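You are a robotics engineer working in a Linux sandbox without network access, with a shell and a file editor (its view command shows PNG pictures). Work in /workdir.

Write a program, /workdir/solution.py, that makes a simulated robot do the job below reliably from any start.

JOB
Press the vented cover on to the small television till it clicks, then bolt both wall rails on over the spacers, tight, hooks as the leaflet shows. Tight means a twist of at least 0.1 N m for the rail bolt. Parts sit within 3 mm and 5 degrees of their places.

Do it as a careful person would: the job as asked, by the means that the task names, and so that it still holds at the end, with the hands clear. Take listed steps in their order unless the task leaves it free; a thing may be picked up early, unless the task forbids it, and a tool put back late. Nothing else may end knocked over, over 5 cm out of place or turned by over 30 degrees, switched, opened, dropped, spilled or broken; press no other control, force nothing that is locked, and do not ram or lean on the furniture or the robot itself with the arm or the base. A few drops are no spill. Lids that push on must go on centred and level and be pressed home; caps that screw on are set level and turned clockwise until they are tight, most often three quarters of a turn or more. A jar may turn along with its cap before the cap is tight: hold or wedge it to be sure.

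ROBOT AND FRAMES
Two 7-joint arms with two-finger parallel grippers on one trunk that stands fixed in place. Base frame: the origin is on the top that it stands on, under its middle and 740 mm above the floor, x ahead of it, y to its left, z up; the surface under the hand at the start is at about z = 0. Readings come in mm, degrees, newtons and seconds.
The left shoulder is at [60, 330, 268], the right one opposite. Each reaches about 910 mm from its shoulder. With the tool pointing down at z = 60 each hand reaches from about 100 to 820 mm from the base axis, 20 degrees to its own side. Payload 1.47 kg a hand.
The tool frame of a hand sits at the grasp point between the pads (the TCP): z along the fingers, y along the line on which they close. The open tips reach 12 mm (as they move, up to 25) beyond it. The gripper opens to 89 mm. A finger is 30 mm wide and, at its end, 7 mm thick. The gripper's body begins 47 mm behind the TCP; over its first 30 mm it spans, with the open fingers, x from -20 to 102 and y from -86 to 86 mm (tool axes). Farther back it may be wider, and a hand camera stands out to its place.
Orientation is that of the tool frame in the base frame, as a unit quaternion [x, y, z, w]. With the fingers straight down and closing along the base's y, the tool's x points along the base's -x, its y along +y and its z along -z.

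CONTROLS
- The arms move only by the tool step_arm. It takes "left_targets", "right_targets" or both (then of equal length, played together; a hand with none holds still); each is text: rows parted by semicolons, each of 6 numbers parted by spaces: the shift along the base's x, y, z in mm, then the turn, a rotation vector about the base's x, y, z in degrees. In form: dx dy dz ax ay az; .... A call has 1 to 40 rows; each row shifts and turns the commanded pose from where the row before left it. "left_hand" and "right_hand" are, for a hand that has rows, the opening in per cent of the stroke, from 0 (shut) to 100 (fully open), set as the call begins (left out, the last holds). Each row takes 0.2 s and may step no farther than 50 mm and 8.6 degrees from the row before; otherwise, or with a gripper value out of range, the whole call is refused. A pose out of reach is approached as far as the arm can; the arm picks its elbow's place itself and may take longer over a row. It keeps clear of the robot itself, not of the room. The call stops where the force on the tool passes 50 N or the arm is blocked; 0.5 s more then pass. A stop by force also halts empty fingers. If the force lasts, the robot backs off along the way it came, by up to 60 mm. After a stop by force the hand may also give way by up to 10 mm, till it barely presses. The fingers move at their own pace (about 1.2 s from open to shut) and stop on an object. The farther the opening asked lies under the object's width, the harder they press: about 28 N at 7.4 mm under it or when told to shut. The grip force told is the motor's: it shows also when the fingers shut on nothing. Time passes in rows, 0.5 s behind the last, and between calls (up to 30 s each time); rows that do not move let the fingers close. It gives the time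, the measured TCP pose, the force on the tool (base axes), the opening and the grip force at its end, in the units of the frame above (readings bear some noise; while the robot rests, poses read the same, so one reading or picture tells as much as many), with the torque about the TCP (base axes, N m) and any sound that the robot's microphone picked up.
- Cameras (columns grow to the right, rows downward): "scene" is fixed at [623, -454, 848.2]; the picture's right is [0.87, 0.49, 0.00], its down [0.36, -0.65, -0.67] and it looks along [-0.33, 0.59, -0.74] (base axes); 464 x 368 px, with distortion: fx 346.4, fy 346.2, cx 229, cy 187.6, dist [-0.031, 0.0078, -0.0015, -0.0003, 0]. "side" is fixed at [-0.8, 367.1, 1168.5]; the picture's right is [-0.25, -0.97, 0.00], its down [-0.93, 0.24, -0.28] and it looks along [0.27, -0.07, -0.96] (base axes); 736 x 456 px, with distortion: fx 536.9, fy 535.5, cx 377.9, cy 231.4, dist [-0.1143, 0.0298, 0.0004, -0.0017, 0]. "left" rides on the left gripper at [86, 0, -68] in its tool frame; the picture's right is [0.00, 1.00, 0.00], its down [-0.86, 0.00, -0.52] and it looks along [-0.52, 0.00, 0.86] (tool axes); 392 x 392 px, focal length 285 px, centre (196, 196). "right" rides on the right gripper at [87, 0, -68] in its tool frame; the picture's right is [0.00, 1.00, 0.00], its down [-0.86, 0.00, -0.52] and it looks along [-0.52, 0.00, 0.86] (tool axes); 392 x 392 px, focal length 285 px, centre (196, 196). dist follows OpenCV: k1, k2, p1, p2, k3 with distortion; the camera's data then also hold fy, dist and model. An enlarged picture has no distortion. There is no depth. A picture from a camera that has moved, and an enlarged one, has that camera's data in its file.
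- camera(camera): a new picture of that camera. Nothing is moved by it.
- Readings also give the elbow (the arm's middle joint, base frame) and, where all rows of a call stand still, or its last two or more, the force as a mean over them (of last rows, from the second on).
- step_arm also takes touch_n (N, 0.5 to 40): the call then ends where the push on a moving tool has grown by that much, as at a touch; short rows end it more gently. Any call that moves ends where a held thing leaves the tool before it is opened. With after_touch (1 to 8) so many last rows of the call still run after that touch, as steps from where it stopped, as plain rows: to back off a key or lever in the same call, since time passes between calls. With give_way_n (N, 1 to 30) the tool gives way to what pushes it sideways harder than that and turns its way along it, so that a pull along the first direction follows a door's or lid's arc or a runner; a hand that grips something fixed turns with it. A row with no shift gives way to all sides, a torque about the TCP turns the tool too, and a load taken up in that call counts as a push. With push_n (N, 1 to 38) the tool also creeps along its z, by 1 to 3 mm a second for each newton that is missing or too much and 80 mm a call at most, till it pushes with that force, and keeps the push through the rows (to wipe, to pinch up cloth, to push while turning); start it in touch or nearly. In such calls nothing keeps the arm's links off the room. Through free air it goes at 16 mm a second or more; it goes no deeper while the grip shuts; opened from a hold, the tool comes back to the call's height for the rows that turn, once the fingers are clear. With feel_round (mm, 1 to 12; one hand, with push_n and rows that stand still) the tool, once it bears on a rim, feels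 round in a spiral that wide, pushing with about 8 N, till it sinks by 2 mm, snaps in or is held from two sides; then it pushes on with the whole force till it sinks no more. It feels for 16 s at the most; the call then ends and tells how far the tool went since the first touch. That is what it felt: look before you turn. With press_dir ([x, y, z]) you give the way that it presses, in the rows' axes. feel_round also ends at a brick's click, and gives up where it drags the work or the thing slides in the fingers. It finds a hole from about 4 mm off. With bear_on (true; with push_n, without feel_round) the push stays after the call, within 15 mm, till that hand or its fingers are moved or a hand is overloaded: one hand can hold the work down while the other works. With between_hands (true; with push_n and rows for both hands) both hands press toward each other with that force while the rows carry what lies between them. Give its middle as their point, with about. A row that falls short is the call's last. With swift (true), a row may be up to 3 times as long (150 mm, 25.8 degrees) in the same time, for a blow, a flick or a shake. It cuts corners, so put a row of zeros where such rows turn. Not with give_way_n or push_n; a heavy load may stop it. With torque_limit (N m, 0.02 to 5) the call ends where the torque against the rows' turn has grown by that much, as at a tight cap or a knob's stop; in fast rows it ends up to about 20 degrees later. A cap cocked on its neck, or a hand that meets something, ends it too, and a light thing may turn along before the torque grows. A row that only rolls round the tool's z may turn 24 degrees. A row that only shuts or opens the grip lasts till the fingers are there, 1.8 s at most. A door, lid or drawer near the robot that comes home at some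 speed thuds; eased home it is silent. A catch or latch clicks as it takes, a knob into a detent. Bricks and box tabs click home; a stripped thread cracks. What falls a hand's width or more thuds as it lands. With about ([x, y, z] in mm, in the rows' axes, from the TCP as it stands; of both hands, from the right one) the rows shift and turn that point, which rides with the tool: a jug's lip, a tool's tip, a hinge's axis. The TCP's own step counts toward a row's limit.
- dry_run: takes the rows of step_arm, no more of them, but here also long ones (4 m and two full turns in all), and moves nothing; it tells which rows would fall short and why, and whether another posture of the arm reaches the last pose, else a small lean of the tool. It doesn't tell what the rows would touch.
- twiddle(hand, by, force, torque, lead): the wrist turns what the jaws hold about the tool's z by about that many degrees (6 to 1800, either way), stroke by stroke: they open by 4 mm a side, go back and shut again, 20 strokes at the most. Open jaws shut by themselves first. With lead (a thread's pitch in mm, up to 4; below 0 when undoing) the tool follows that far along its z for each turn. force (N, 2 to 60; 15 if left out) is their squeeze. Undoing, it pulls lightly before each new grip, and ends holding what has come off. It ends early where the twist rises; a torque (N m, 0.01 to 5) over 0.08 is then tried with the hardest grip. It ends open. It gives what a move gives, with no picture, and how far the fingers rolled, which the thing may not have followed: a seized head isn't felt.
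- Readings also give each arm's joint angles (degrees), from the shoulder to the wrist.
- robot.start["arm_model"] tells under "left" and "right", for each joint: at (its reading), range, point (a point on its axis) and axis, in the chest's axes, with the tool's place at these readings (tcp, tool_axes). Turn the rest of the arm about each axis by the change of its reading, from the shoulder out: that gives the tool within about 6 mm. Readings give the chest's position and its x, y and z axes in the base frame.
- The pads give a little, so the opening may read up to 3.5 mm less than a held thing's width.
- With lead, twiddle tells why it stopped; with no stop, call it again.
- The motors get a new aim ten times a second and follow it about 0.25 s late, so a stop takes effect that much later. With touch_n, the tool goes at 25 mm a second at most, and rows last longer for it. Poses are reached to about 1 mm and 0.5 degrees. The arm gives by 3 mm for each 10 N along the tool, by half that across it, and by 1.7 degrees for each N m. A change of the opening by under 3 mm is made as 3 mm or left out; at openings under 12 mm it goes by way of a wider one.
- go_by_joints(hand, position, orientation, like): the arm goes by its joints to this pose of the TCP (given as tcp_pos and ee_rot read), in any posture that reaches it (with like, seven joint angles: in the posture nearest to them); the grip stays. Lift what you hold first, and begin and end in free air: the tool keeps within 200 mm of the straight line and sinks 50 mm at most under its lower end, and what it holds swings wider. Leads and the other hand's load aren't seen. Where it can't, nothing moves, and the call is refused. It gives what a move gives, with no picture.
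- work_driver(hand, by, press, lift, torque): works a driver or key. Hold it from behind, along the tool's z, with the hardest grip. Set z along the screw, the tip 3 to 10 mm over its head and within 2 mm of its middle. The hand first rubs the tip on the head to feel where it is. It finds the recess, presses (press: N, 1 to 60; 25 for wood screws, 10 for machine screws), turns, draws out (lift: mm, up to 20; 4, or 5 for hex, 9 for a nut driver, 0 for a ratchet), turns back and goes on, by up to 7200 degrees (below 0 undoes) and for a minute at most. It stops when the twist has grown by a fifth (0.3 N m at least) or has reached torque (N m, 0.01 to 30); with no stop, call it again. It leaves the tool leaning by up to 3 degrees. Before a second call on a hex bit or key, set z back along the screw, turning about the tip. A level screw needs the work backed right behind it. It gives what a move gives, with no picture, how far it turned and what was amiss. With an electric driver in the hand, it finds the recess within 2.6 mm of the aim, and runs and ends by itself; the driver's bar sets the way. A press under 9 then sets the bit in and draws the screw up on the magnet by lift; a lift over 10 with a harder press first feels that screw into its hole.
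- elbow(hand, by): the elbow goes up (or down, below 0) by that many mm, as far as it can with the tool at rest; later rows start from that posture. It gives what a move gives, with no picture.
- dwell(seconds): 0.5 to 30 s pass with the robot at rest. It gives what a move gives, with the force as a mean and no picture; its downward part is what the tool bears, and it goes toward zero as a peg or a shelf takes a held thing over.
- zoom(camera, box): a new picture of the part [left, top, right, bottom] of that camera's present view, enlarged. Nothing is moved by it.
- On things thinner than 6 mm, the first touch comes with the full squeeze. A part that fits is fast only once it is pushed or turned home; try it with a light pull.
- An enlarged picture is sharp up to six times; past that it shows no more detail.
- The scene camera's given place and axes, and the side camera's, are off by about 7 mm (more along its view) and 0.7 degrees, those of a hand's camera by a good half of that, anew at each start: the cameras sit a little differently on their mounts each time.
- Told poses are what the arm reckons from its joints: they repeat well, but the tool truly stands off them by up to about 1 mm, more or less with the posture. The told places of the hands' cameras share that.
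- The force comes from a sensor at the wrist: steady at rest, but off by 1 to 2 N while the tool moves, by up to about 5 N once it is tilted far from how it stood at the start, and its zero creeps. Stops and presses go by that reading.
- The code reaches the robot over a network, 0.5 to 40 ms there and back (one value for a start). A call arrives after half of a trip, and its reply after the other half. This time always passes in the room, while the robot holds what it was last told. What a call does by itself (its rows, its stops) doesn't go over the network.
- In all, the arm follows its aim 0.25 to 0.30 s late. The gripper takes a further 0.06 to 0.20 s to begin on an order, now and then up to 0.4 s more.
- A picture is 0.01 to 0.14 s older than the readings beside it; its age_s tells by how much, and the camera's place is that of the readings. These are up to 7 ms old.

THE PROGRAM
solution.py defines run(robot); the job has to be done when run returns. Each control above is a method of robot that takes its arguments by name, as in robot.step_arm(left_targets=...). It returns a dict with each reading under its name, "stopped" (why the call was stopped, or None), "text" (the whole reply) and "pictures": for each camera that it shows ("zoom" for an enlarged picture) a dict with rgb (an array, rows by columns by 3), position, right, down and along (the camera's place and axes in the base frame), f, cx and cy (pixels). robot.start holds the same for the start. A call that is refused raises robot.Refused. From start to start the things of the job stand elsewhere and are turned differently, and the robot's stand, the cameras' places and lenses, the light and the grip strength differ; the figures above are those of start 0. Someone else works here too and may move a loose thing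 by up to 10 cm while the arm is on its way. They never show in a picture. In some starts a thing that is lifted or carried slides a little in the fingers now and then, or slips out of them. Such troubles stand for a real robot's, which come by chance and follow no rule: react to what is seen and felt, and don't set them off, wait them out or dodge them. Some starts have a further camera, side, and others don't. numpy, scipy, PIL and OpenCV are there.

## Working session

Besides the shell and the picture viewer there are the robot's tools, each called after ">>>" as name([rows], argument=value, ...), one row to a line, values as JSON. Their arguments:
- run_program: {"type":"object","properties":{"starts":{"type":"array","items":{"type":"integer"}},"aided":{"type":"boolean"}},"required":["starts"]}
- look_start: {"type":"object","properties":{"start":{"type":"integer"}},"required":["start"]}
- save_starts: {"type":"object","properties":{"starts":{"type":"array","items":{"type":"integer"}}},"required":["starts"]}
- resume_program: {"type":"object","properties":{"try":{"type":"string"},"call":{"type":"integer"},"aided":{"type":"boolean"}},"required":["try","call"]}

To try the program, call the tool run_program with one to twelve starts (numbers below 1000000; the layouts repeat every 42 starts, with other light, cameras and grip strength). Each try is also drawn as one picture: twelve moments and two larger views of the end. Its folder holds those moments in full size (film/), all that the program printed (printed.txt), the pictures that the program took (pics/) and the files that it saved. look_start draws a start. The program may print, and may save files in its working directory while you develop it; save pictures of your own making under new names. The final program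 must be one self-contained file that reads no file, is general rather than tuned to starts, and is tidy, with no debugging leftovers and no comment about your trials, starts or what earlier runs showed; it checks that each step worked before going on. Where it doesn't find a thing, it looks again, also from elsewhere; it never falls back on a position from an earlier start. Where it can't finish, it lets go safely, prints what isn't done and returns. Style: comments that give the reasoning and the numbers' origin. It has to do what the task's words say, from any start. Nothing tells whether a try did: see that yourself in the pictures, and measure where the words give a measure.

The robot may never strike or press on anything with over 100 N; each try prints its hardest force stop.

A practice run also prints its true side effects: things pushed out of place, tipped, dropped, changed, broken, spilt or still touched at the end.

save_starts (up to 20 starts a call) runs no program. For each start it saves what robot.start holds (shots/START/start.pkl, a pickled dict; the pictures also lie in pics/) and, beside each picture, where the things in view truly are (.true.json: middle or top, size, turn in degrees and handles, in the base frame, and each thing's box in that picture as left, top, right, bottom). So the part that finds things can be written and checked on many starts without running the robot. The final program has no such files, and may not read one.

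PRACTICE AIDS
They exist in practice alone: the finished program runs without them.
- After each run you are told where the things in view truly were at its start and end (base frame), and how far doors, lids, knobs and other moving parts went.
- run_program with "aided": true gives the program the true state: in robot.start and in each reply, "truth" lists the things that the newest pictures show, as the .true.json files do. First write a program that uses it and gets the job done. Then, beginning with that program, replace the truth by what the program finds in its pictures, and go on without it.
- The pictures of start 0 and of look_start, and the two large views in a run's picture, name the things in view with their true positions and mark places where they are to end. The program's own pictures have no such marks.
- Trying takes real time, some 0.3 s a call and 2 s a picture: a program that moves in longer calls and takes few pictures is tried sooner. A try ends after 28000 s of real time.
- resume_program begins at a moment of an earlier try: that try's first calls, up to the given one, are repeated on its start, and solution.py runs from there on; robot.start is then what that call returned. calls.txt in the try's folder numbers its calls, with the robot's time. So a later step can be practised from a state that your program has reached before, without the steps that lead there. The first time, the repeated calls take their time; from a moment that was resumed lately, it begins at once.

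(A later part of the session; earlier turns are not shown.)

>>> run_program(starts=[112,113,114,115,116,117,118,119,120,121,122,123], aided=true)

```text
start 112: the program ran to its end; ended at 625 s after 474 calls; force stops 0; side effects: none; picture: runs/021_start112/film.png
truly, at the start (base frame, mm): rail spacer middle [607.0, 555.0, 7.0], turned -40.0 degrees; rail spacer middle [490.0, 463.0, 7.0], turned 10.0 degrees; rail spacer middle [97.0, 205.0, 7.0], turned 134.0 degrees; rail spacer middle [402.0, 378.0, 7.0], turned 74.0 degrees; short wall rail middle [96.0, -19.0, 13.0], turned -178.0 degrees; short wall rail middle [255.0, -260.0, 13.0], turned 92.0 degrees; vented cover middle [207.0, 498.0, 19.0], turned 37.0 degrees; rail bolt middle [445.0, -206.0, 13.0], turned 99.0 degrees; rail bolt middle [361.0, -216.0, 13.0], turned -62.0 degrees; rail bolt middle [278.0, -169.0, 13.0], turned 75.0 degrees; rail bolt middle [410.0, -198.0, 13.0], turned -97.0 degrees; electric cross screwdriver middle [556.0, -246.0, 159.0], turned -89.0 degrees; leaflet middle [631.0, 110.0, 133.0], turned -90.0 degrees; way bar (green end pushed in: it drives in; red: o middle [551.0, -246.0, 108.0], slid to 5.0 (shut -5.0, open 5.0); small television middle [357.0, 110.0, 33.0], turned -90.0 degrees; cross screwdriver middle [559.0, 489.0, 15.0], turned -91.0 degrees
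truly, at the end (base frame, mm): rail spacer middle [301.0, 59.0, 62.0], turned -130.0 degrees; rail spacer middle [400.0, 59.0, 62.0], turned -50.0 degrees; rail spacer middle [399.0, 160.0, 62.0], turned 165.0 degrees; rail spacer middle [300.0, 159.0, 62.0], turned 60.0 degrees; short wall rail middle [350.0, 160.0, 82.0], turned -90.0 degrees; short wall rail middle [350.0, 59.0, 82.0], turned -90.0 degrees; vented cover middle [350.0, 110.0, 56.0], turned -90.0 degrees; rail bolt middle [300.0, 60.0, 62.0], turned 52.0 degrees; rail bolt middle [300.0, 160.0, 62.0], turned 144.0 degrees; rail bolt middle [400.0, 160.0, 62.0], turned -48.0 degrees; rail bolt middle [400.0, 60.0, 62.0], turned 117.0 degrees; coin middle [170.0, 892.0, 209.0], turned -90.0 degrees; coin middle [120.0, 902.0, 209.0], turned -90.0 degrees
truly, parts that move: way bar (green end pushed in: it drives in; red: o slides from -5 (shut) to 5 (open) mm: 5 at the start, 5 to 5 on the way, 5 at the end; electric cross screwdriver shaft turns from 0 (shut) to 360 (open) degrees: 0 at the start, -8320.5 to 0 on the way, -8320.5 at the end
206 TROUBLE fit_rail (2, 3) the rail has been moved
239 TROUBLE fit_rail (0, 1) the rail is not where it was
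247 TROUBLE fit_rail (0, 1) the rail is not where it was
253 TROUBLE fit_rail (0, 1) the rail is not where it was
Done: the cover is on and both rails are bolted tight.
calls 433 cpu 38

start 113: the program ran to its end; ended at 597 s after 478 calls; force stops 0; side effects: none; picture: runs/021_start113/film.png
truly, at the start (base frame, mm): rail spacer middle [295.0, 497.0, 7.0], turned 128.0 degrees; rail spacer middle [479.0, 673.0, 7.0], turned 31.0 degrees; rail spacer middle [249.0, 439.0, 7.0], turned -10.0 degrees; rail spacer middle [265.0, 543.0, 7.0], turned -80.0 degrees; short wall rail middle [180.0, -118.0, 13.0], turned -99.0 degrees; short wall rail middle [262.0, -192.0, 13.0], turned 91.0 degrees; vented cover middle [106.0, 528.0, 19.0], turned -175.0 degrees; rail bolt middle [401.0, -204.0, 13.0], turned -26.0 degrees; rail bolt middle [75.0, -227.0, 13.0], turned 44.0 degrees; rail bolt middle [402.0, -261.0, 13.0], turned 49.0 degrees; coin middle [120.0, 942.0, 209.0], turned -90.0 degrees; coin middle [70.0, 952.0, 209.0], turned -90.0 degrees; electric cross screwdriver middle [494.0, -151.0, 159.0], turned -91.0 degrees; job card middle [-70.0, 982.0, 208.0], turned 0.0 degrees; way bar (green end pushed in: it drives in; red: o middle [489.0, -151.0, 108.0], slid to 5.0 (shut -5.0, open 5.0); leaflet middle [581.0, 160.0, 133.0], turned -90.0 degrees
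truly, at the end (base frame, mm): rail spacer middle [250.0, 109.0, 62.0], turned -14.0 degrees; short wall rail middle [300.0, 210.0, 82.0], turned -90.0 degrees; short wall rail middle [300.0, 110.0, 82.0], turned -90.0 degrees; vented cover middle [300.0, 160.0, 56.0], turned -90.0 degrees; coin middle [120.0, 942.0, 209.0], turned -90.0 degrees
truly, parts that move: way bar (green end pushed in: it drives in; red: o slides from -5 (shut) to 5 (open) mm: 5 at the start, 5 to 5 on the way, 5 at the end; electric cross screwdriver shaft turns from 0 (shut) to 360 (open) degrees: 0 at the start, -7672.2 to 0 on the way, -7672.2 at the end
301 TROUBLE fit_bolt (2,) the hand has no room at the bolt
350 TROUBLE fit_bolt (3,) the slot for the bolt is not where it was
Done: the cover is on and both rails are bolted tight.
calls 438 cpu 27

start 114: the program ran to its end; ended at 599 s after 464 calls; force stops 0; side effects: none; picture: runs/021_start114/film.png
truly, at the start (base frame, mm): rail spacer middle [419.0, 634.0, 7.0], turned 128.0 degrees; rail spacer middle [406.0, 731.0, 7.0], turned -121.0 degrees; rail spacer middle [415.0, 488.0, 7.0], turned 27.0 degrees; rail spacer middle [435.0, 541.0, 7.0], turned -87.0 degrees; short wall rail middle [296.0, -86.0, 13.0], turned -89.0 degrees; short wall rail middle [126.0, -153.0, 13.0], turned -160.0 degrees; vented cover middle [216.0, 637.0, 19.0], turned 99.0 degrees; rail bolt middle [268.0, -299.0, 13.0], turned 116.0 degrees; rail bolt middle [422.0, -67.0, 13.0], turned -10.0 degrees; rail bolt middle [342.0, -150.0, 13.0], turned -11.0 degrees; rail bolt middle [116.0, 102.0, 13.0], turned 135.0 degrees; electric cross screwdriver middle [477.0, -190.0, 159.0], turned -57.0 degrees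; way bar (green end pushed in: it drives in; red: o middle [473.0, -192.0, 108.0], slid to 5.0 (shut -5.0, open 5.0); cross screwdriver middle [552.0, 576.0, 15.0], turned -60.0 degrees; electric cross screwdriver shaft middle [477.0, -190.0, 55.0], turned to 0.0 degrees (shut 0.0, open 360.0); leaflet middle [631.0, 210.0, 133.0], turned -90.0 degrees
truly, at the end (base frame, mm): rail spacer middle [401.0, 159.0, 62.0], turned 67.0 degrees; rail spacer middle [301.0, 159.0, 62.0], turned 161.0 degrees; rail spacer middle [401.0, 259.0, 62.0], turned -3.0 degrees; rail spacer middle [301.0, 260.0, 62.0], turned -87.0 degrees; short wall rail middle [351.0, 259.0, 82.0], turned -91.0 degrees; short wall rail middle [351.0, 159.0, 82.0], turned -90.0 degrees; vented cover middle [351.0, 210.0, 56.0], turned -90.0 degrees; rail bolt middle [301.0, 160.0, 62.0], turned 26.0 degrees; rail bolt middle [301.0, 260.0, 62.0], turned 33.0 degrees; rail bolt middle [401.0, 160.0, 62.0], turned -148.0 degrees; rail bolt middle [401.0, 260.0, 62.0], turned -73.0 degrees
truly, parts that move: way bar (green end pushed in: it drives in; red: o slides from -5 (shut) to 5 (open) mm: 5 at the start, 5 to 5 on the way, 5 at the end; electric cross screwdriver shaft turns from 0 (shut) to 360 (open) degrees: 0 at the start, -7610.5 to 0 on the way, -7610.5 at the end
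Done: the cover is on and both rails are bolted tight.
calls 427 cpu 29

start 115: the program ran to its end; ended at 606 s after 471 calls; force stops 0; side effects: none; picture: runs/021_start115/film.png
truly, at the start (base frame, mm): rail spacer middle [419.0, 725.0, 7.0], turned -71.0 degrees; rail spacer middle [350.0, 602.0, 7.0], turned 47.0 degrees; rail spacer middle [360.0, 562.0, 7.0], turned 38.0 degrees; rail spacer middle [372.0, 517.0, 7.0], turned -63.0 degrees; short wall rail middle [364.0, -93.0, 13.0], turned -88.0 degrees; short wall rail middle [429.0, -309.0, 13.0], turned 65.0 degrees; vented cover middle [175.0, 580.0, 19.0], turned -4.0 degrees; rail bolt middle [178.0, -149.0, 13.0], turned -66.0 degrees; electric cross screwdriver middle [606.0, -121.0, 159.0], turned -102.0 degrees; leaflet middle [631.0, 210.0, 133.0], turned -90.0 degrees; small television middle [357.0, 210.0, 33.0], turned -90.0 degrees; way bar (green end pushed in: it drives in; red: o middle [602.0, -120.0, 108.0], slid to 5.0 (shut -5.0, open 5.0); electric cross screwdriver shaft middle [607.0, -121.0, 55.0], turned to 0.0 degrees (shut 0.0, open 360.0); tool block middle [607.0, -121.0, 35.0], turned -102.0 degrees; cross screwdriver middle [538.0, 562.0, 15.0], turned -77.0 degrees
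truly, at the end (base frame, mm): rail spacer middle [400.0, 160.0, 62.0], turned 2.0 degrees; rail spacer middle [400.0, 260.0, 62.0], turned -93.0 degrees; short wall rail middle [349.0, 260.0, 82.0], turned -90.0 degrees; short wall rail middle [350.0, 160.0, 82.0], turned -90.0 degrees; vented cover middle [350.0, 211.0, 56.0], turned -90.0 degrees; rail bolt middle [400.0, 261.0, 62.0], turned 126.0 degrees; rail bolt middle [400.0, 161.0, 62.0], turned -71.0 degrees; rail bolt middle [300.0, 260.0, 62.0], turned -60.0 degrees; rail bolt middle [300.0, 160.0, 62.0], turned 145.0 degrees
truly, parts that move: way bar (green end pushed in: it drives in; red: o slides from -5 (shut) to 5 (open) mm: 5 at the start, 5 to 5 on the way, 5 at the end; electric cross screwdriver shaft turns from 0 (shut) to 360 (open) degrees: 0 at the start, -7668.2 to 0 on the way, -7668.2 at the end
Done: the cover is on and both rails are bolted tight.
calls 434 cpu 39

start 116: the program ran to its end; ended at 567 s after 420 calls; force stops 0; side effects: none; picture: runs/021_start116/film.png
truly, at the start (base frame, mm): rail spacer middle [367.0, 527.0, 7.0], turned -120.0 degrees; rail spacer middle [284.0, 522.0, 7.0], turned -53.0 degrees; rail spacer middle [418.0, 346.0, 7.0], turned -170.0 degrees; short wall rail middle [333.0, -267.0, 13.0], turned -89.0 degrees; short wall rail middle [299.0, -352.0, 13.0], turned 89.0 degrees; vented cover middle [300.0, 361.0, 19.0], turned -87.0 degrees; rail bolt middle [295.0, -476.0, 13.0], turned -111.0 degrees; rail bolt middle [188.0, -278.0, 13.0], turned -99.0 degrees; rail bolt middle [325.0, -471.0, 13.0], turned 167.0 degrees; rail bolt middle [171.0, -474.0, 13.0], turned -152.0 degrees; electric cross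 screwdriver middle [508.0, -355.0, 159.0], turned -73.0 degrees; way bar (green end pushed in: it drives in; red: o middle [503.0, -357.0, 108.0], slid to 5.0 (shut -5.0, open 5.0); small television middle [357.0, 10.0, 33.0], turned -90.0 degrees; leaflet middle [625.0, 22.0, 133.0], turned -90.0 degrees; electric cross screwdriver shaft middle [508.0, -355.0, 55.0], turned to 0.0 degrees (shut 0.0, open 360.0); tool block middle [509.0, -355.0, 35.0], turned -73.0 degrees
truly, at the end (base frame, mm): rail spacer middle [299.0, 60.0, 62.0], turned 130.0 degrees; rail spacer middle [399.0, 61.0, 62.0], turned -127.0 degrees; rail spacer middle [400.0, -40.0, 62.0], turned 28.0 degrees; rail spacer middle [300.0, -39.0, 62.0], turned 176.0 degrees; short wall rail middle [348.0, 61.0, 82.0], turned -90.0 degrees; short wall rail middle [350.0, -40.0, 82.0], turned -90.0 degrees; vented cover middle [349.0, 10.0, 56.0], turned -90.0 degrees; rail bolt middle [399.0, -39.0, 62.0], turned -93.0 degrees; rail bolt middle [399.0, 61.0, 62.0], turned 168.0 degrees; rail bolt middle [299.0, -40.0, 62.0], turned 145.0 degrees; rail bolt middle [299.0, 60.0, 62.0], turned 179.0 degrees
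truly, parts that move: way bar (green end pushed in: it drives in; red: o slides from -5 (shut) to 5 (open) mm: 5 at the start, 5 to 5 on the way, 5 at the end; electric cross screwdriver shaft turns from 0 (shut) to 360 (open) degrees: 0 at the start, -7781.2 to 0 on the way, -7781.2 at the end
Done: the cover is on and both rails are bolted tight.
calls 383 cpu 26

start 117: the program ran to its end; ended at 567 s after 448 calls; force stops 0; side effects: none; picture: runs/021_start117/film.png
truly, at the start (base frame, mm): rail spacer middle [447.0, 201.0, 7.0], turned -123.0 degrees; rail spacer middle [415.0, 109.0, 7.0], turned -19.0 degrees; rail spacer middle [401.0, 267.0, 7.0], turned 109.0 degrees; rail spacer middle [173.0, -30.0, 7.0], turned -81.0 degrees; short wall rail middle [311.0, -480.0, 13.0], turned 101.0 degrees; short wall rail middle [336.0, -562.0, 13.0], turned 89.0 degrees; vented cover middle [225.0, 164.0, 19.0], turned 31.0 degrees; rail bolt middle [518.0, -659.0, 13.0], turned -32.0 degrees; rail bolt middle [394.0, -671.0, 13.0], turned -57.0 degrees; rail bolt middle [161.0, -611.0, 13.0], turned -76.0 degrees; small television middle [357.0, -190.0, 33.0], turned -90.0 degrees; leaflet middle [628.0, -218.0, 133.0], turned -91.0 degrees; cross screwdriver middle [525.0, 206.0, 15.0], turned -83.0 degrees
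truly, at the end (base frame, mm): rail spacer middle [300.0, -140.0, 62.0], turned 52.0 degrees; rail spacer middle [300.0, -239.0, 62.0], turned -64.0 degrees; rail spacer middle [401.0, -240.0, 62.0], turned 63.0 degrees; rail spacer middle [400.0, -140.0, 62.0], turned -66.0 degrees; short wall rail middle [351.0, -240.0, 82.0], turned -90.0 degrees; short wall rail middle [351.0, -140.0, 82.0], turned -90.0 degrees; vented cover middle [350.0, -190.0, 56.0], turned -90.0 degrees; rail bolt middle [300.0, -240.0, 62.0], turned -91.0 degrees; rail bolt middle [400.0, -240.0, 62.0], turned -103.0 degrees; rail bolt middle [300.0, -140.0, 62.0], turned -59.0 degrees
truly, parts that move: way bar (green end pushed in: it drives in; red: o slides from -5 (shut) to 5 (open) mm: 5 at the start, 5 to 5 on the way, 5 at the end; electric cross screwdriver shaft turns from 0 (shut) to 360 (open) degrees: 0 at the start, -7620.8 to 0 on the way, -7620.8 at the end
101 TROUBLE fit_spacer (0,) the spacer slipped out of the fingers
Done: the cover is on and both rails are bolted tight.
calls 409 cpu 31

start 118: the program ran to its end; ended at 467 s after 376 calls; force stops 0; side effects: none; picture: runs/021_start118/film.png
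truly, at the start (base frame, mm): rail spacer middle [391.0, 642.0, 7.0], turned 163.0 degrees; rail spacer middle [560.0, 369.0, 7.0], turned -94.0 degrees; rail spacer middle [443.0, 478.0, 7.0], turned 47.0 degrees; rail spacer middle [165.0, 240.0, 7.0], turned -138.0 degrees; short wall rail middle [296.0, -180.0, 13.0], turned -91.0 degrees; short wall rail middle [396.0, -417.0, 13.0], turned 89.0 degrees; vented cover middle [213.0, 469.0, 19.0], turned -163.0 degrees; rail bolt middle [115.0, -233.0, 13.0], turned -72.0 degrees; rail bolt middle [228.0, -359.0, 13.0], turned -162.0 degrees; rail bolt middle [152.0, -200.0, 13.0], turned 11.0 degrees; rail bolt middle [163.0, -239.0, 13.0], turned -54.0 degrees; electric cross screwdriver middle [549.0, -208.0, 159.0], turned -101.0 degrees; leaflet middle [631.0, 110.0, 133.0], turned -90.0 degrees; electric cross screwdriver shaft middle [549.0, -208.0, 55.0], turned to 0.0 degrees (shut 0.0, open 360.0); tool block middle [550.0, -208.0, 35.0], turned -101.0 degrees; small television middle [357.0, 110.0, 33.0], turned -90.0 degrees
truly, at the end (base frame, mm): rail spacer middle [391.0, 642.0, 7.0], turned 163.0 degrees; rail spacer middle [560.0, 369.0, 7.0], turned -94.0 degrees; rail spacer middle [443.0, 478.0, 7.0], turned 47.0 degrees; rail spacer middle [165.0, 240.0, 7.0], turned -138.0 degrees; short wall rail middle [296.0, -180.0, 13.0], turned -91.0 degrees; short wall rail middle [396.0, -417.0, 13.0], turned 89.0 degrees; vented cover middle [213.0, 469.0, 19.0], turned -163.0 degrees; rail bolt middle [115.0, -233.0, 13.0], turned -72.0 degrees; rail bolt middle [228.0, -359.0, 13.0], turned -162.0 degrees; rail bolt middle [152.0, -200.0, 13.0], turned 11.0 degrees; rail bolt middle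 [163.0, -239.0, 13.0], turned -54.0 degrees
truly, parts that move: electric cross screwdriver shaft turns from 0 (shut) to 360 (open) degrees: 0 at the start, 0 to 0 on the way, 0 at the end
44 TROUBLE prepare () the left camera does not see the bosses
90 TROUBLE prepare () the left camera does not see the bosses
136 TROUBLE prepare () the left camera does not see the bosses
182 TROUBLE prepare () the left camera does not see the bosses
228 TROUBLE prepare () the left camera does not see the bosses
274 TROUBLE prepare () the left camera does not see the bosses
320 TROUBLE prepare () the left camera does not see the bosses
366 TROUBLE prepare () the left camera does not see the bosses
Stopped, as the left camera does not see the bosses. Not done: find the television and the parts, press the cover on, set spacer 1, set spacer 2, set spacer 3, set spacer 4, lay the left rail, lay the right rail, put in bolt 1, put in bolt 2, put in bolt 3, put in bolt 4, tighten bolt 1, tighten bolt 2, tighten bolt 3, tighten bolt 4, put the driver back
calls 368 cpu 22

start 119: the program ran to its end; ended at 601 s after 476 calls; force stops 0; side effects: none; picture: runs/021_start119/film.png
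truly, at the start (base frame, mm): rail spacer middle [456.0, 676.0, 7.0], turned 13.0 degrees; rail spacer middle [475.0, 765.0, 7.0], turned 67.0 degrees; rail spacer middle [420.0, 488.0, 7.0], turned -97.0 degrees; rail spacer middle [465.0, 499.0, 7.0], turned -7.0 degrees; short wall rail middle [184.0, -167.0, 13.0], turned -69.0 degrees; short wall rail middle [140.0, 110.0, 13.0], turned -168.0 degrees; vented cover middle [286.0, 599.0, 19.0], turned -156.0 degrees; rail bolt middle [327.0, -279.0, 13.0], turned -69.0 degrees; rail bolt middle [372.0, -132.0, 13.0], turned 43.0 degrees; rail bolt middle [455.0, -213.0, 13.0], turned -58.0 degrees; rail bolt middle [374.0, -289.0, 13.0], turned -36.0 degrees; electric cross screwdriver middle [463.0, -132.0, 159.0], turned -99.0 degrees; way bar (green end pushed in: it drives in; red: o middle [459.0, -131.0, 108.0], slid to 5.0 (shut -5.0, open 5.0); electric cross screwdriver shaft middle [464.0, -132.0, 55.0], turned to 0.0 degrees (shut 0.0, open 360.0); tool block middle [464.0, -132.0, 35.0], turned -99.0 degrees; cross screwdriver middle [533.0, 587.0, 15.0], turned -105.0 degrees
truly, at the end (base frame, mm): rail spacer middle [400.0, 159.0, 62.0], turned -87.0 degrees; rail spacer middle [301.0, 159.0, 62.0], turned -67.0 degrees; rail spacer middle [400.0, 259.0, 62.0], turned -105.0 degrees; rail spacer middle [300.0, 260.0, 62.0], turned -66.0 degrees; short wall rail middle [350.0, 159.0, 82.0], turned -90.0 degrees; short wall rail middle [351.0, 259.0, 82.0], turned -90.0 degrees; vented cover middle [350.0, 210.0, 56.0], turned -90.0 degrees; rail bolt middle [300.0, 260.0, 62.0], turned -171.0 degrees; rail bolt middle [400.0, 260.0, 62.0], turned -32.0 degrees; rail bolt middle [400.0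, 160.0, 62.0], turned -44.0 degrees; rail bolt middle [300.0, 160.0, 62.0], turned -129.0 degrees
truly, parts that move: way bar (green end pushed in: it drives in; red: o slides from -5 (shut) to 5 (open) mm: 5 at the start, 5 to 5 on the way, 5 at the end; electric cross screwdriver shaft turns from 0 (shut) to 360 (open) degrees: 0 at the start, -8917.9 to 0 on the way, -8917.9 at the end
Done: the cover is on and both rails are bolted tight.
calls 439 cpu 26

start 120: the program ran to its end; ended at 584 s after 475 calls; force stops 0; side effects: none; picture: runs/021_start120/film.png
truly, at the start (base frame, mm): rail spacer middle [466.0, 368.0, 7.0], turned 48.0 degrees; rail spacer middle [154.0, 51.0, 7.0], turned -139.0 degrees; rail spacer middle [451.0, 320.0, 7.0], turned -122.0 degrees; rail spacer middle [437.0, 197.0, 7.0], turned 100.0 degrees; short wall rail middle [315.0, -488.0, 13.0], turned -88.0 degrees; short wall rail middle [269.0, -554.0, 13.0], turned 90.0 degrees; vented cover middle [270.0, 226.0, 19.0], turned -50.0 degrees; rail bolt middle [82.0, -593.0, 13.0], turned -150.0 degrees; rail bolt middle [226.0, -648.0, 13.0], turned -71.0 degrees; rail bolt middle [155.0, -432.0, 13.0], turned -170.0 degrees; rail bolt middle [422.0, -535.0, 13.0], turned -179.0 degrees; cross screwdriver middle [549.0, 146.0, 15.0], turned -63.0 degrees; leaflet middle [631.0, -190.0, 133.0], turned -90.0 degrees; small television middle [357.0, -190.0, 33.0], turned -90.0 degrees
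truly, at the end (base frame, mm): rail spacer middle [301.0, -140.0, 62.0], turned 29.0 degrees; rail spacer middle [400.0, -140.0, 62.0], turned -170.0 degrees; rail spacer middle [401.0, -241.0, 62.0], turned -122.0 degrees; rail spacer middle [301.0, -240.0, 62.0], turned 55.0 degrees; short wall rail middle [351.0, -240.0, 82.0], turned -90.0 degrees; short wall rail middle [351.0, -140.0, 82.0], turned -90.0 degrees; vented cover middle [351.0, -190.0, 56.0], turned -90.0 degrees; rail bolt middle [301.0, -140.0, 62.0], turned -105.0 degrees; rail bolt middle [401.0, -240.0, 62.0], turned 154.0 degrees; rail bolt middle [401.0, -140.0, 62.0], turned 166.0 degrees; rail bolt middle [301.0, -240.0, 62.0], turned -161.0 degrees
truly, parts that move: way bar (green end pushed in: it drives in; red: o slides from -5 (shut) to 5 (open) mm: 5 at the start, 5 to 5 on the way, 5 at the end; electric cross screwdriver shaft turns from 0 (shut) to 360 (open) degrees: 0 at the start, -7671.5 to 0 on the way, -7671.5 at the end
130 TROUBLE fit_spacer (1,) the spacer is not between the fingers
Done: the cover is on and both rails are bolted tight.
calls 437 cpu 32

start 121: the program ran to its end; ended at 661 s after 511 calls; force stops 0; side effects: none; picture: runs/021_start121/film.png
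truly, at the start (base frame, mm): rail spacer middle [382.0, 603.0, 7.0], turned 119.0 degrees; rail spacer middle [124.0, 408.0, 7.0], turned 28.0 degrees; rail spacer middle [365.0, 526.0, 7.0], turned 167.0 degrees; rail spacer middle [480.0, 468.0, 7.0], turned -171.0 degrees; short wall rail middle [328.0, -78.0, 13.0], turned -84.0 degrees; short wall rail middle [324.0, -145.0, 13.0], turned 89.0 degrees; vented cover middle [182.0, 577.0, 19.0], turned -160.0 degrees; rail bolt middle [176.0, -153.0, 13.0], turned 21.0 degrees; rail bolt middle [166.0, -260.0, 13.0], turned 155.0 degrees; rail bolt middle [429.0, -308.0, 13.0], turned 95.0 degrees; rail bolt middle [429.0, -257.0, 13.0], turned -126.0 degrees; electric cross screwdriver middle [496.0, -159.0, 159.0], turned -97.0 degrees; way bar (green end pushed in: it drives in; red: o middle [491.0, -158.0, 108.0], slid to 5.0 (shut -5.0, open 5.0); electric cross screwdriver shaft middle [497.0, -159.0, 55.0], turned to 0.0 degrees (shut 0.0, open 360.0); tool block middle [497.0, -159.0, 35.0], turned -97.0 degrees; leaflet middle [631.0, 210.0, 133.0], turned -90.0 degrees
truly, at the end (base frame, mm): rail spacer middle [299.0, 162.0, 62.0], turned 26.0 degrees; rail spacer middle [299.0, 262.0, 62.0], turned 10.0 degrees; rail spacer middle [400.0, 161.0, 62.0], turned 106.0 degrees; rail spacer middle [400.0, 260.0, 62.0], turned 159.0 degrees; short wall rail middle [349.0, 261.0, 82.0], turned -91.0 degrees; short wall rail middle [350.0, 161.0, 82.0], turned -90.0 degrees; vented cover middle [349.0, 211.0, 56.0], turned -90.0 degrees; rail bolt middle [299.0, 262.0, 62.0], turned -114.0 degrees
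truly, parts that move: way bar (green end pushed in: it drives in; red: o slides from -5 (shut) to 5 (open) mm: 5 at the start, 5 to 5 on the way, 5 at the end; electric cross screwdriver shaft turns from 0 (shut) to 360 (open) degrees: 0 at the start, -7690.1 to 0 on the way, -7690.1 at the end
185 TROUBLE fit_spacer (2,) the spacer does not sit in its well
Done: the cover is on and both rails are bolted tight.
calls 472 cpu 36

start 122: the program ran to its end; ended at 568 s after 437 calls; force stops 0; side effects: none; picture: runs/021_start122/film.png
truly, at the start (base frame, mm): rail spacer middle [497.0, 126.0, 7.0], turned -62.0 degrees; rail spacer middle [294.0, 164.0, 7.0], turned 50.0 degrees; rail spacer middle [413.0, 159.0, 7.0], turned -85.0 degrees; rail spacer middle [122.0, -72.0, 7.0], turned -56.0 degrees; short wall rail middle [330.0, -480.0, 13.0], turned -88.0 degrees; short wall rail middle [50.0, -574.0, 13.0], turned 0.0 degrees; vented cover middle [171.0, 169.0, 19.0], turned -83.0 degrees; rail bolt middle [458.0, -479.0, 13.0], turned 24.0 degrees; rail bolt middle [435.0, -645.0, 13.0], turned -158.0 degrees; rail bolt middle [464.0, -680.0, 13.0], turned 53.0 degrees; rail bolt middle [249.0, -547.0, 13.0], turned 64.0 degrees; electric cross screwdriver middle [537.0, -514.0, 159.0], turned -86.0 degrees; way bar (green end pushed in: it drives in; red: o middle [533.0, -514.0, 108.0], slid to 5.0 (shut -5.0, open 5.0); leaflet middle [627.0, -189.0, 133.0], turned -91.0 degrees; small television middle [357.0, -190.0, 33.0], turned -90.0 degrees; tool block middle [538.0, -514.0, 35.0], turned -86.0 degrees
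truly, at the end (base frame, mm): rail spacer middle [300.0, -240.0, 62.0], turned -153.0 degrees; rail spacer middle [299.0, -139.0, 62.0], turned 20.0 degrees; rail spacer middle [401.0, -241.0, 62.0], turned -145.0 degrees; rail spacer middle [400.0, -139.0, 62.0], turned 168.0 degrees; short wall rail middle [350.0, -139.0, 82.0], turned -90.0 degrees; short wall rail middle [349.0, -240.0, 82.0], turned -90.0 degrees; vented cover middle [350.0, -190.0, 56.0], turned -90.0 degrees; rail bolt middle [400.0, -140.0, 62.0], turned -144.0 degrees; rail bolt middle [300.0, -140.0, 62.0], turned 80.0 degrees; coin middle [120.0, 602.0, 209.0], turned -90.0 degrees
truly, parts that move: way bar (green end pushed in: it drives in; red: o slides from -5 (shut) to 5 (open) mm: 5 at the start, 5 to 5 on the way, 5 at the end; electric cross screwdriver shaft turns from 0 (shut) to 360 (open) degrees: 0 at the start, -7711.7 to 0 on the way, -7711.7 at the end
Done: the cover is on and both rails are bolted tight.
calls 400 cpu 30

start 123: the program ran to its end; ended at 592 s after 459 calls; force stops 0; side effects: none; picture: runs/021_start123/film.png
truly, at the start (base frame, mm): rail spacer middle [405.0, 725.0, 7.0], turned -130.0 degrees; rail spacer middle [134.0, 396.0, 7.0], turned -93.0 degrees; rail spacer middle [540.0, 466.0, 7.0], turned -124.0 degrees; rail spacer middle [427.0, 600.0, 7.0], turned -164.0 degrees; short wall rail middle [310.0, -74.0, 13.0], turned -87.0 degrees; short wall rail middle [79.0, -186.0, 13.0], turned -43.0 degrees; vented cover middle [198.0, 593.0, 19.0], turned 19.0 degrees; rail bolt middle [386.0, -253.0, 13.0], turned 54.0 degrees; rail bolt middle [467.0, -173.0, 13.0], turned 40.0 degrees; rail bolt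 middle [239.0, -311.0, 13.0], turned 73.0 degrees; rail bolt middle [322.0, -160.0, 13.0], turned 177.0 degrees; electric cross screwdriver middle [554.0, -115.0, 159.0], turned -93.0 degrees; coin middle [120.0, 1002.0, 209.0], turned -90.0 degrees; coin middle [170.0, 992.0, 209.0], turned -90.0 degrees; way bar (green end pushed in: it drives in; red: o middle [549.0, -115.0, 108.0], slid to 5.0 (shut -5.0, open 5.0); small television middle [357.0, 210.0, 33.0], turned -90.0 degrees
truly, at the end (base frame, mm): rail spacer middle [299.0, 161.0, 62.0], turned 111.0 degrees; rail spacer middle [300.0, 260.0, 62.0], turned 101.0 degrees; rail spacer middle [401.0, 160.0, 62.0], turned 122.0 degrees; short wall rail middle [350.0, 260.0, 82.0], turned -90.0 degrees; short wall rail middle [351.0, 160.0, 82.0], turned -91.0 degrees; vented cover middle [350.0, 210.0, 56.0], turned -90.0 degrees; rail bolt middle [300.0, 160.0, 62.0], turned 85.0 degrees; rail bolt middle [300.0, 260.0, 62.0], turned 144.0 degrees; rail bolt middle [400.0, 160.0, 62.0], turned 132.0 degrees; rail bolt middle [400.0, 260.0, 62.0], turned 120.0 degrees
truly, parts that move: way bar (green end pushed in: it drives in; red: o slides from -5 (shut) to 5 (open) mm: 5 at the start, 5 to 5 on the way, 5 at the end; electric cross screwdriver shaft turns from 0 (shut) to 360 (open) degrees: 0 at the start, -7657.8 to 0 on the way, -7657.8 at the end
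227 TROUBLE fit_rail (0, 1) the rail has been moved
Done: the cover is on and both rails are bolted tight.
calls 421 cpu 32
```

```bash
cd /workdir && ls && wc -l src/*.py dev.py
```

```text
again.py
build.sh
inhand.py
kin.py
lib0.py
log.py
mont.py
pics
rec.py
replay.py
runs
shots
showlog.py
solution.py
src
src_old1
start0
sub.py
surv.py
truths.py
v
vis.py
   47 src/dev.py
   26 src/p0_head.py
  219 src/p1_geom.py
  349 src/p2_arm.py
  254 src/p3_vis.py
  203 src/p4_bench.py
  183 src/p5_scout.py
  348 src/p6_handle.py
  231 src/p7_job.py
   45 src/x_collect.py
   21 src/x_dry.py
 1926 totalwc: dev.py: No such file or directory
```

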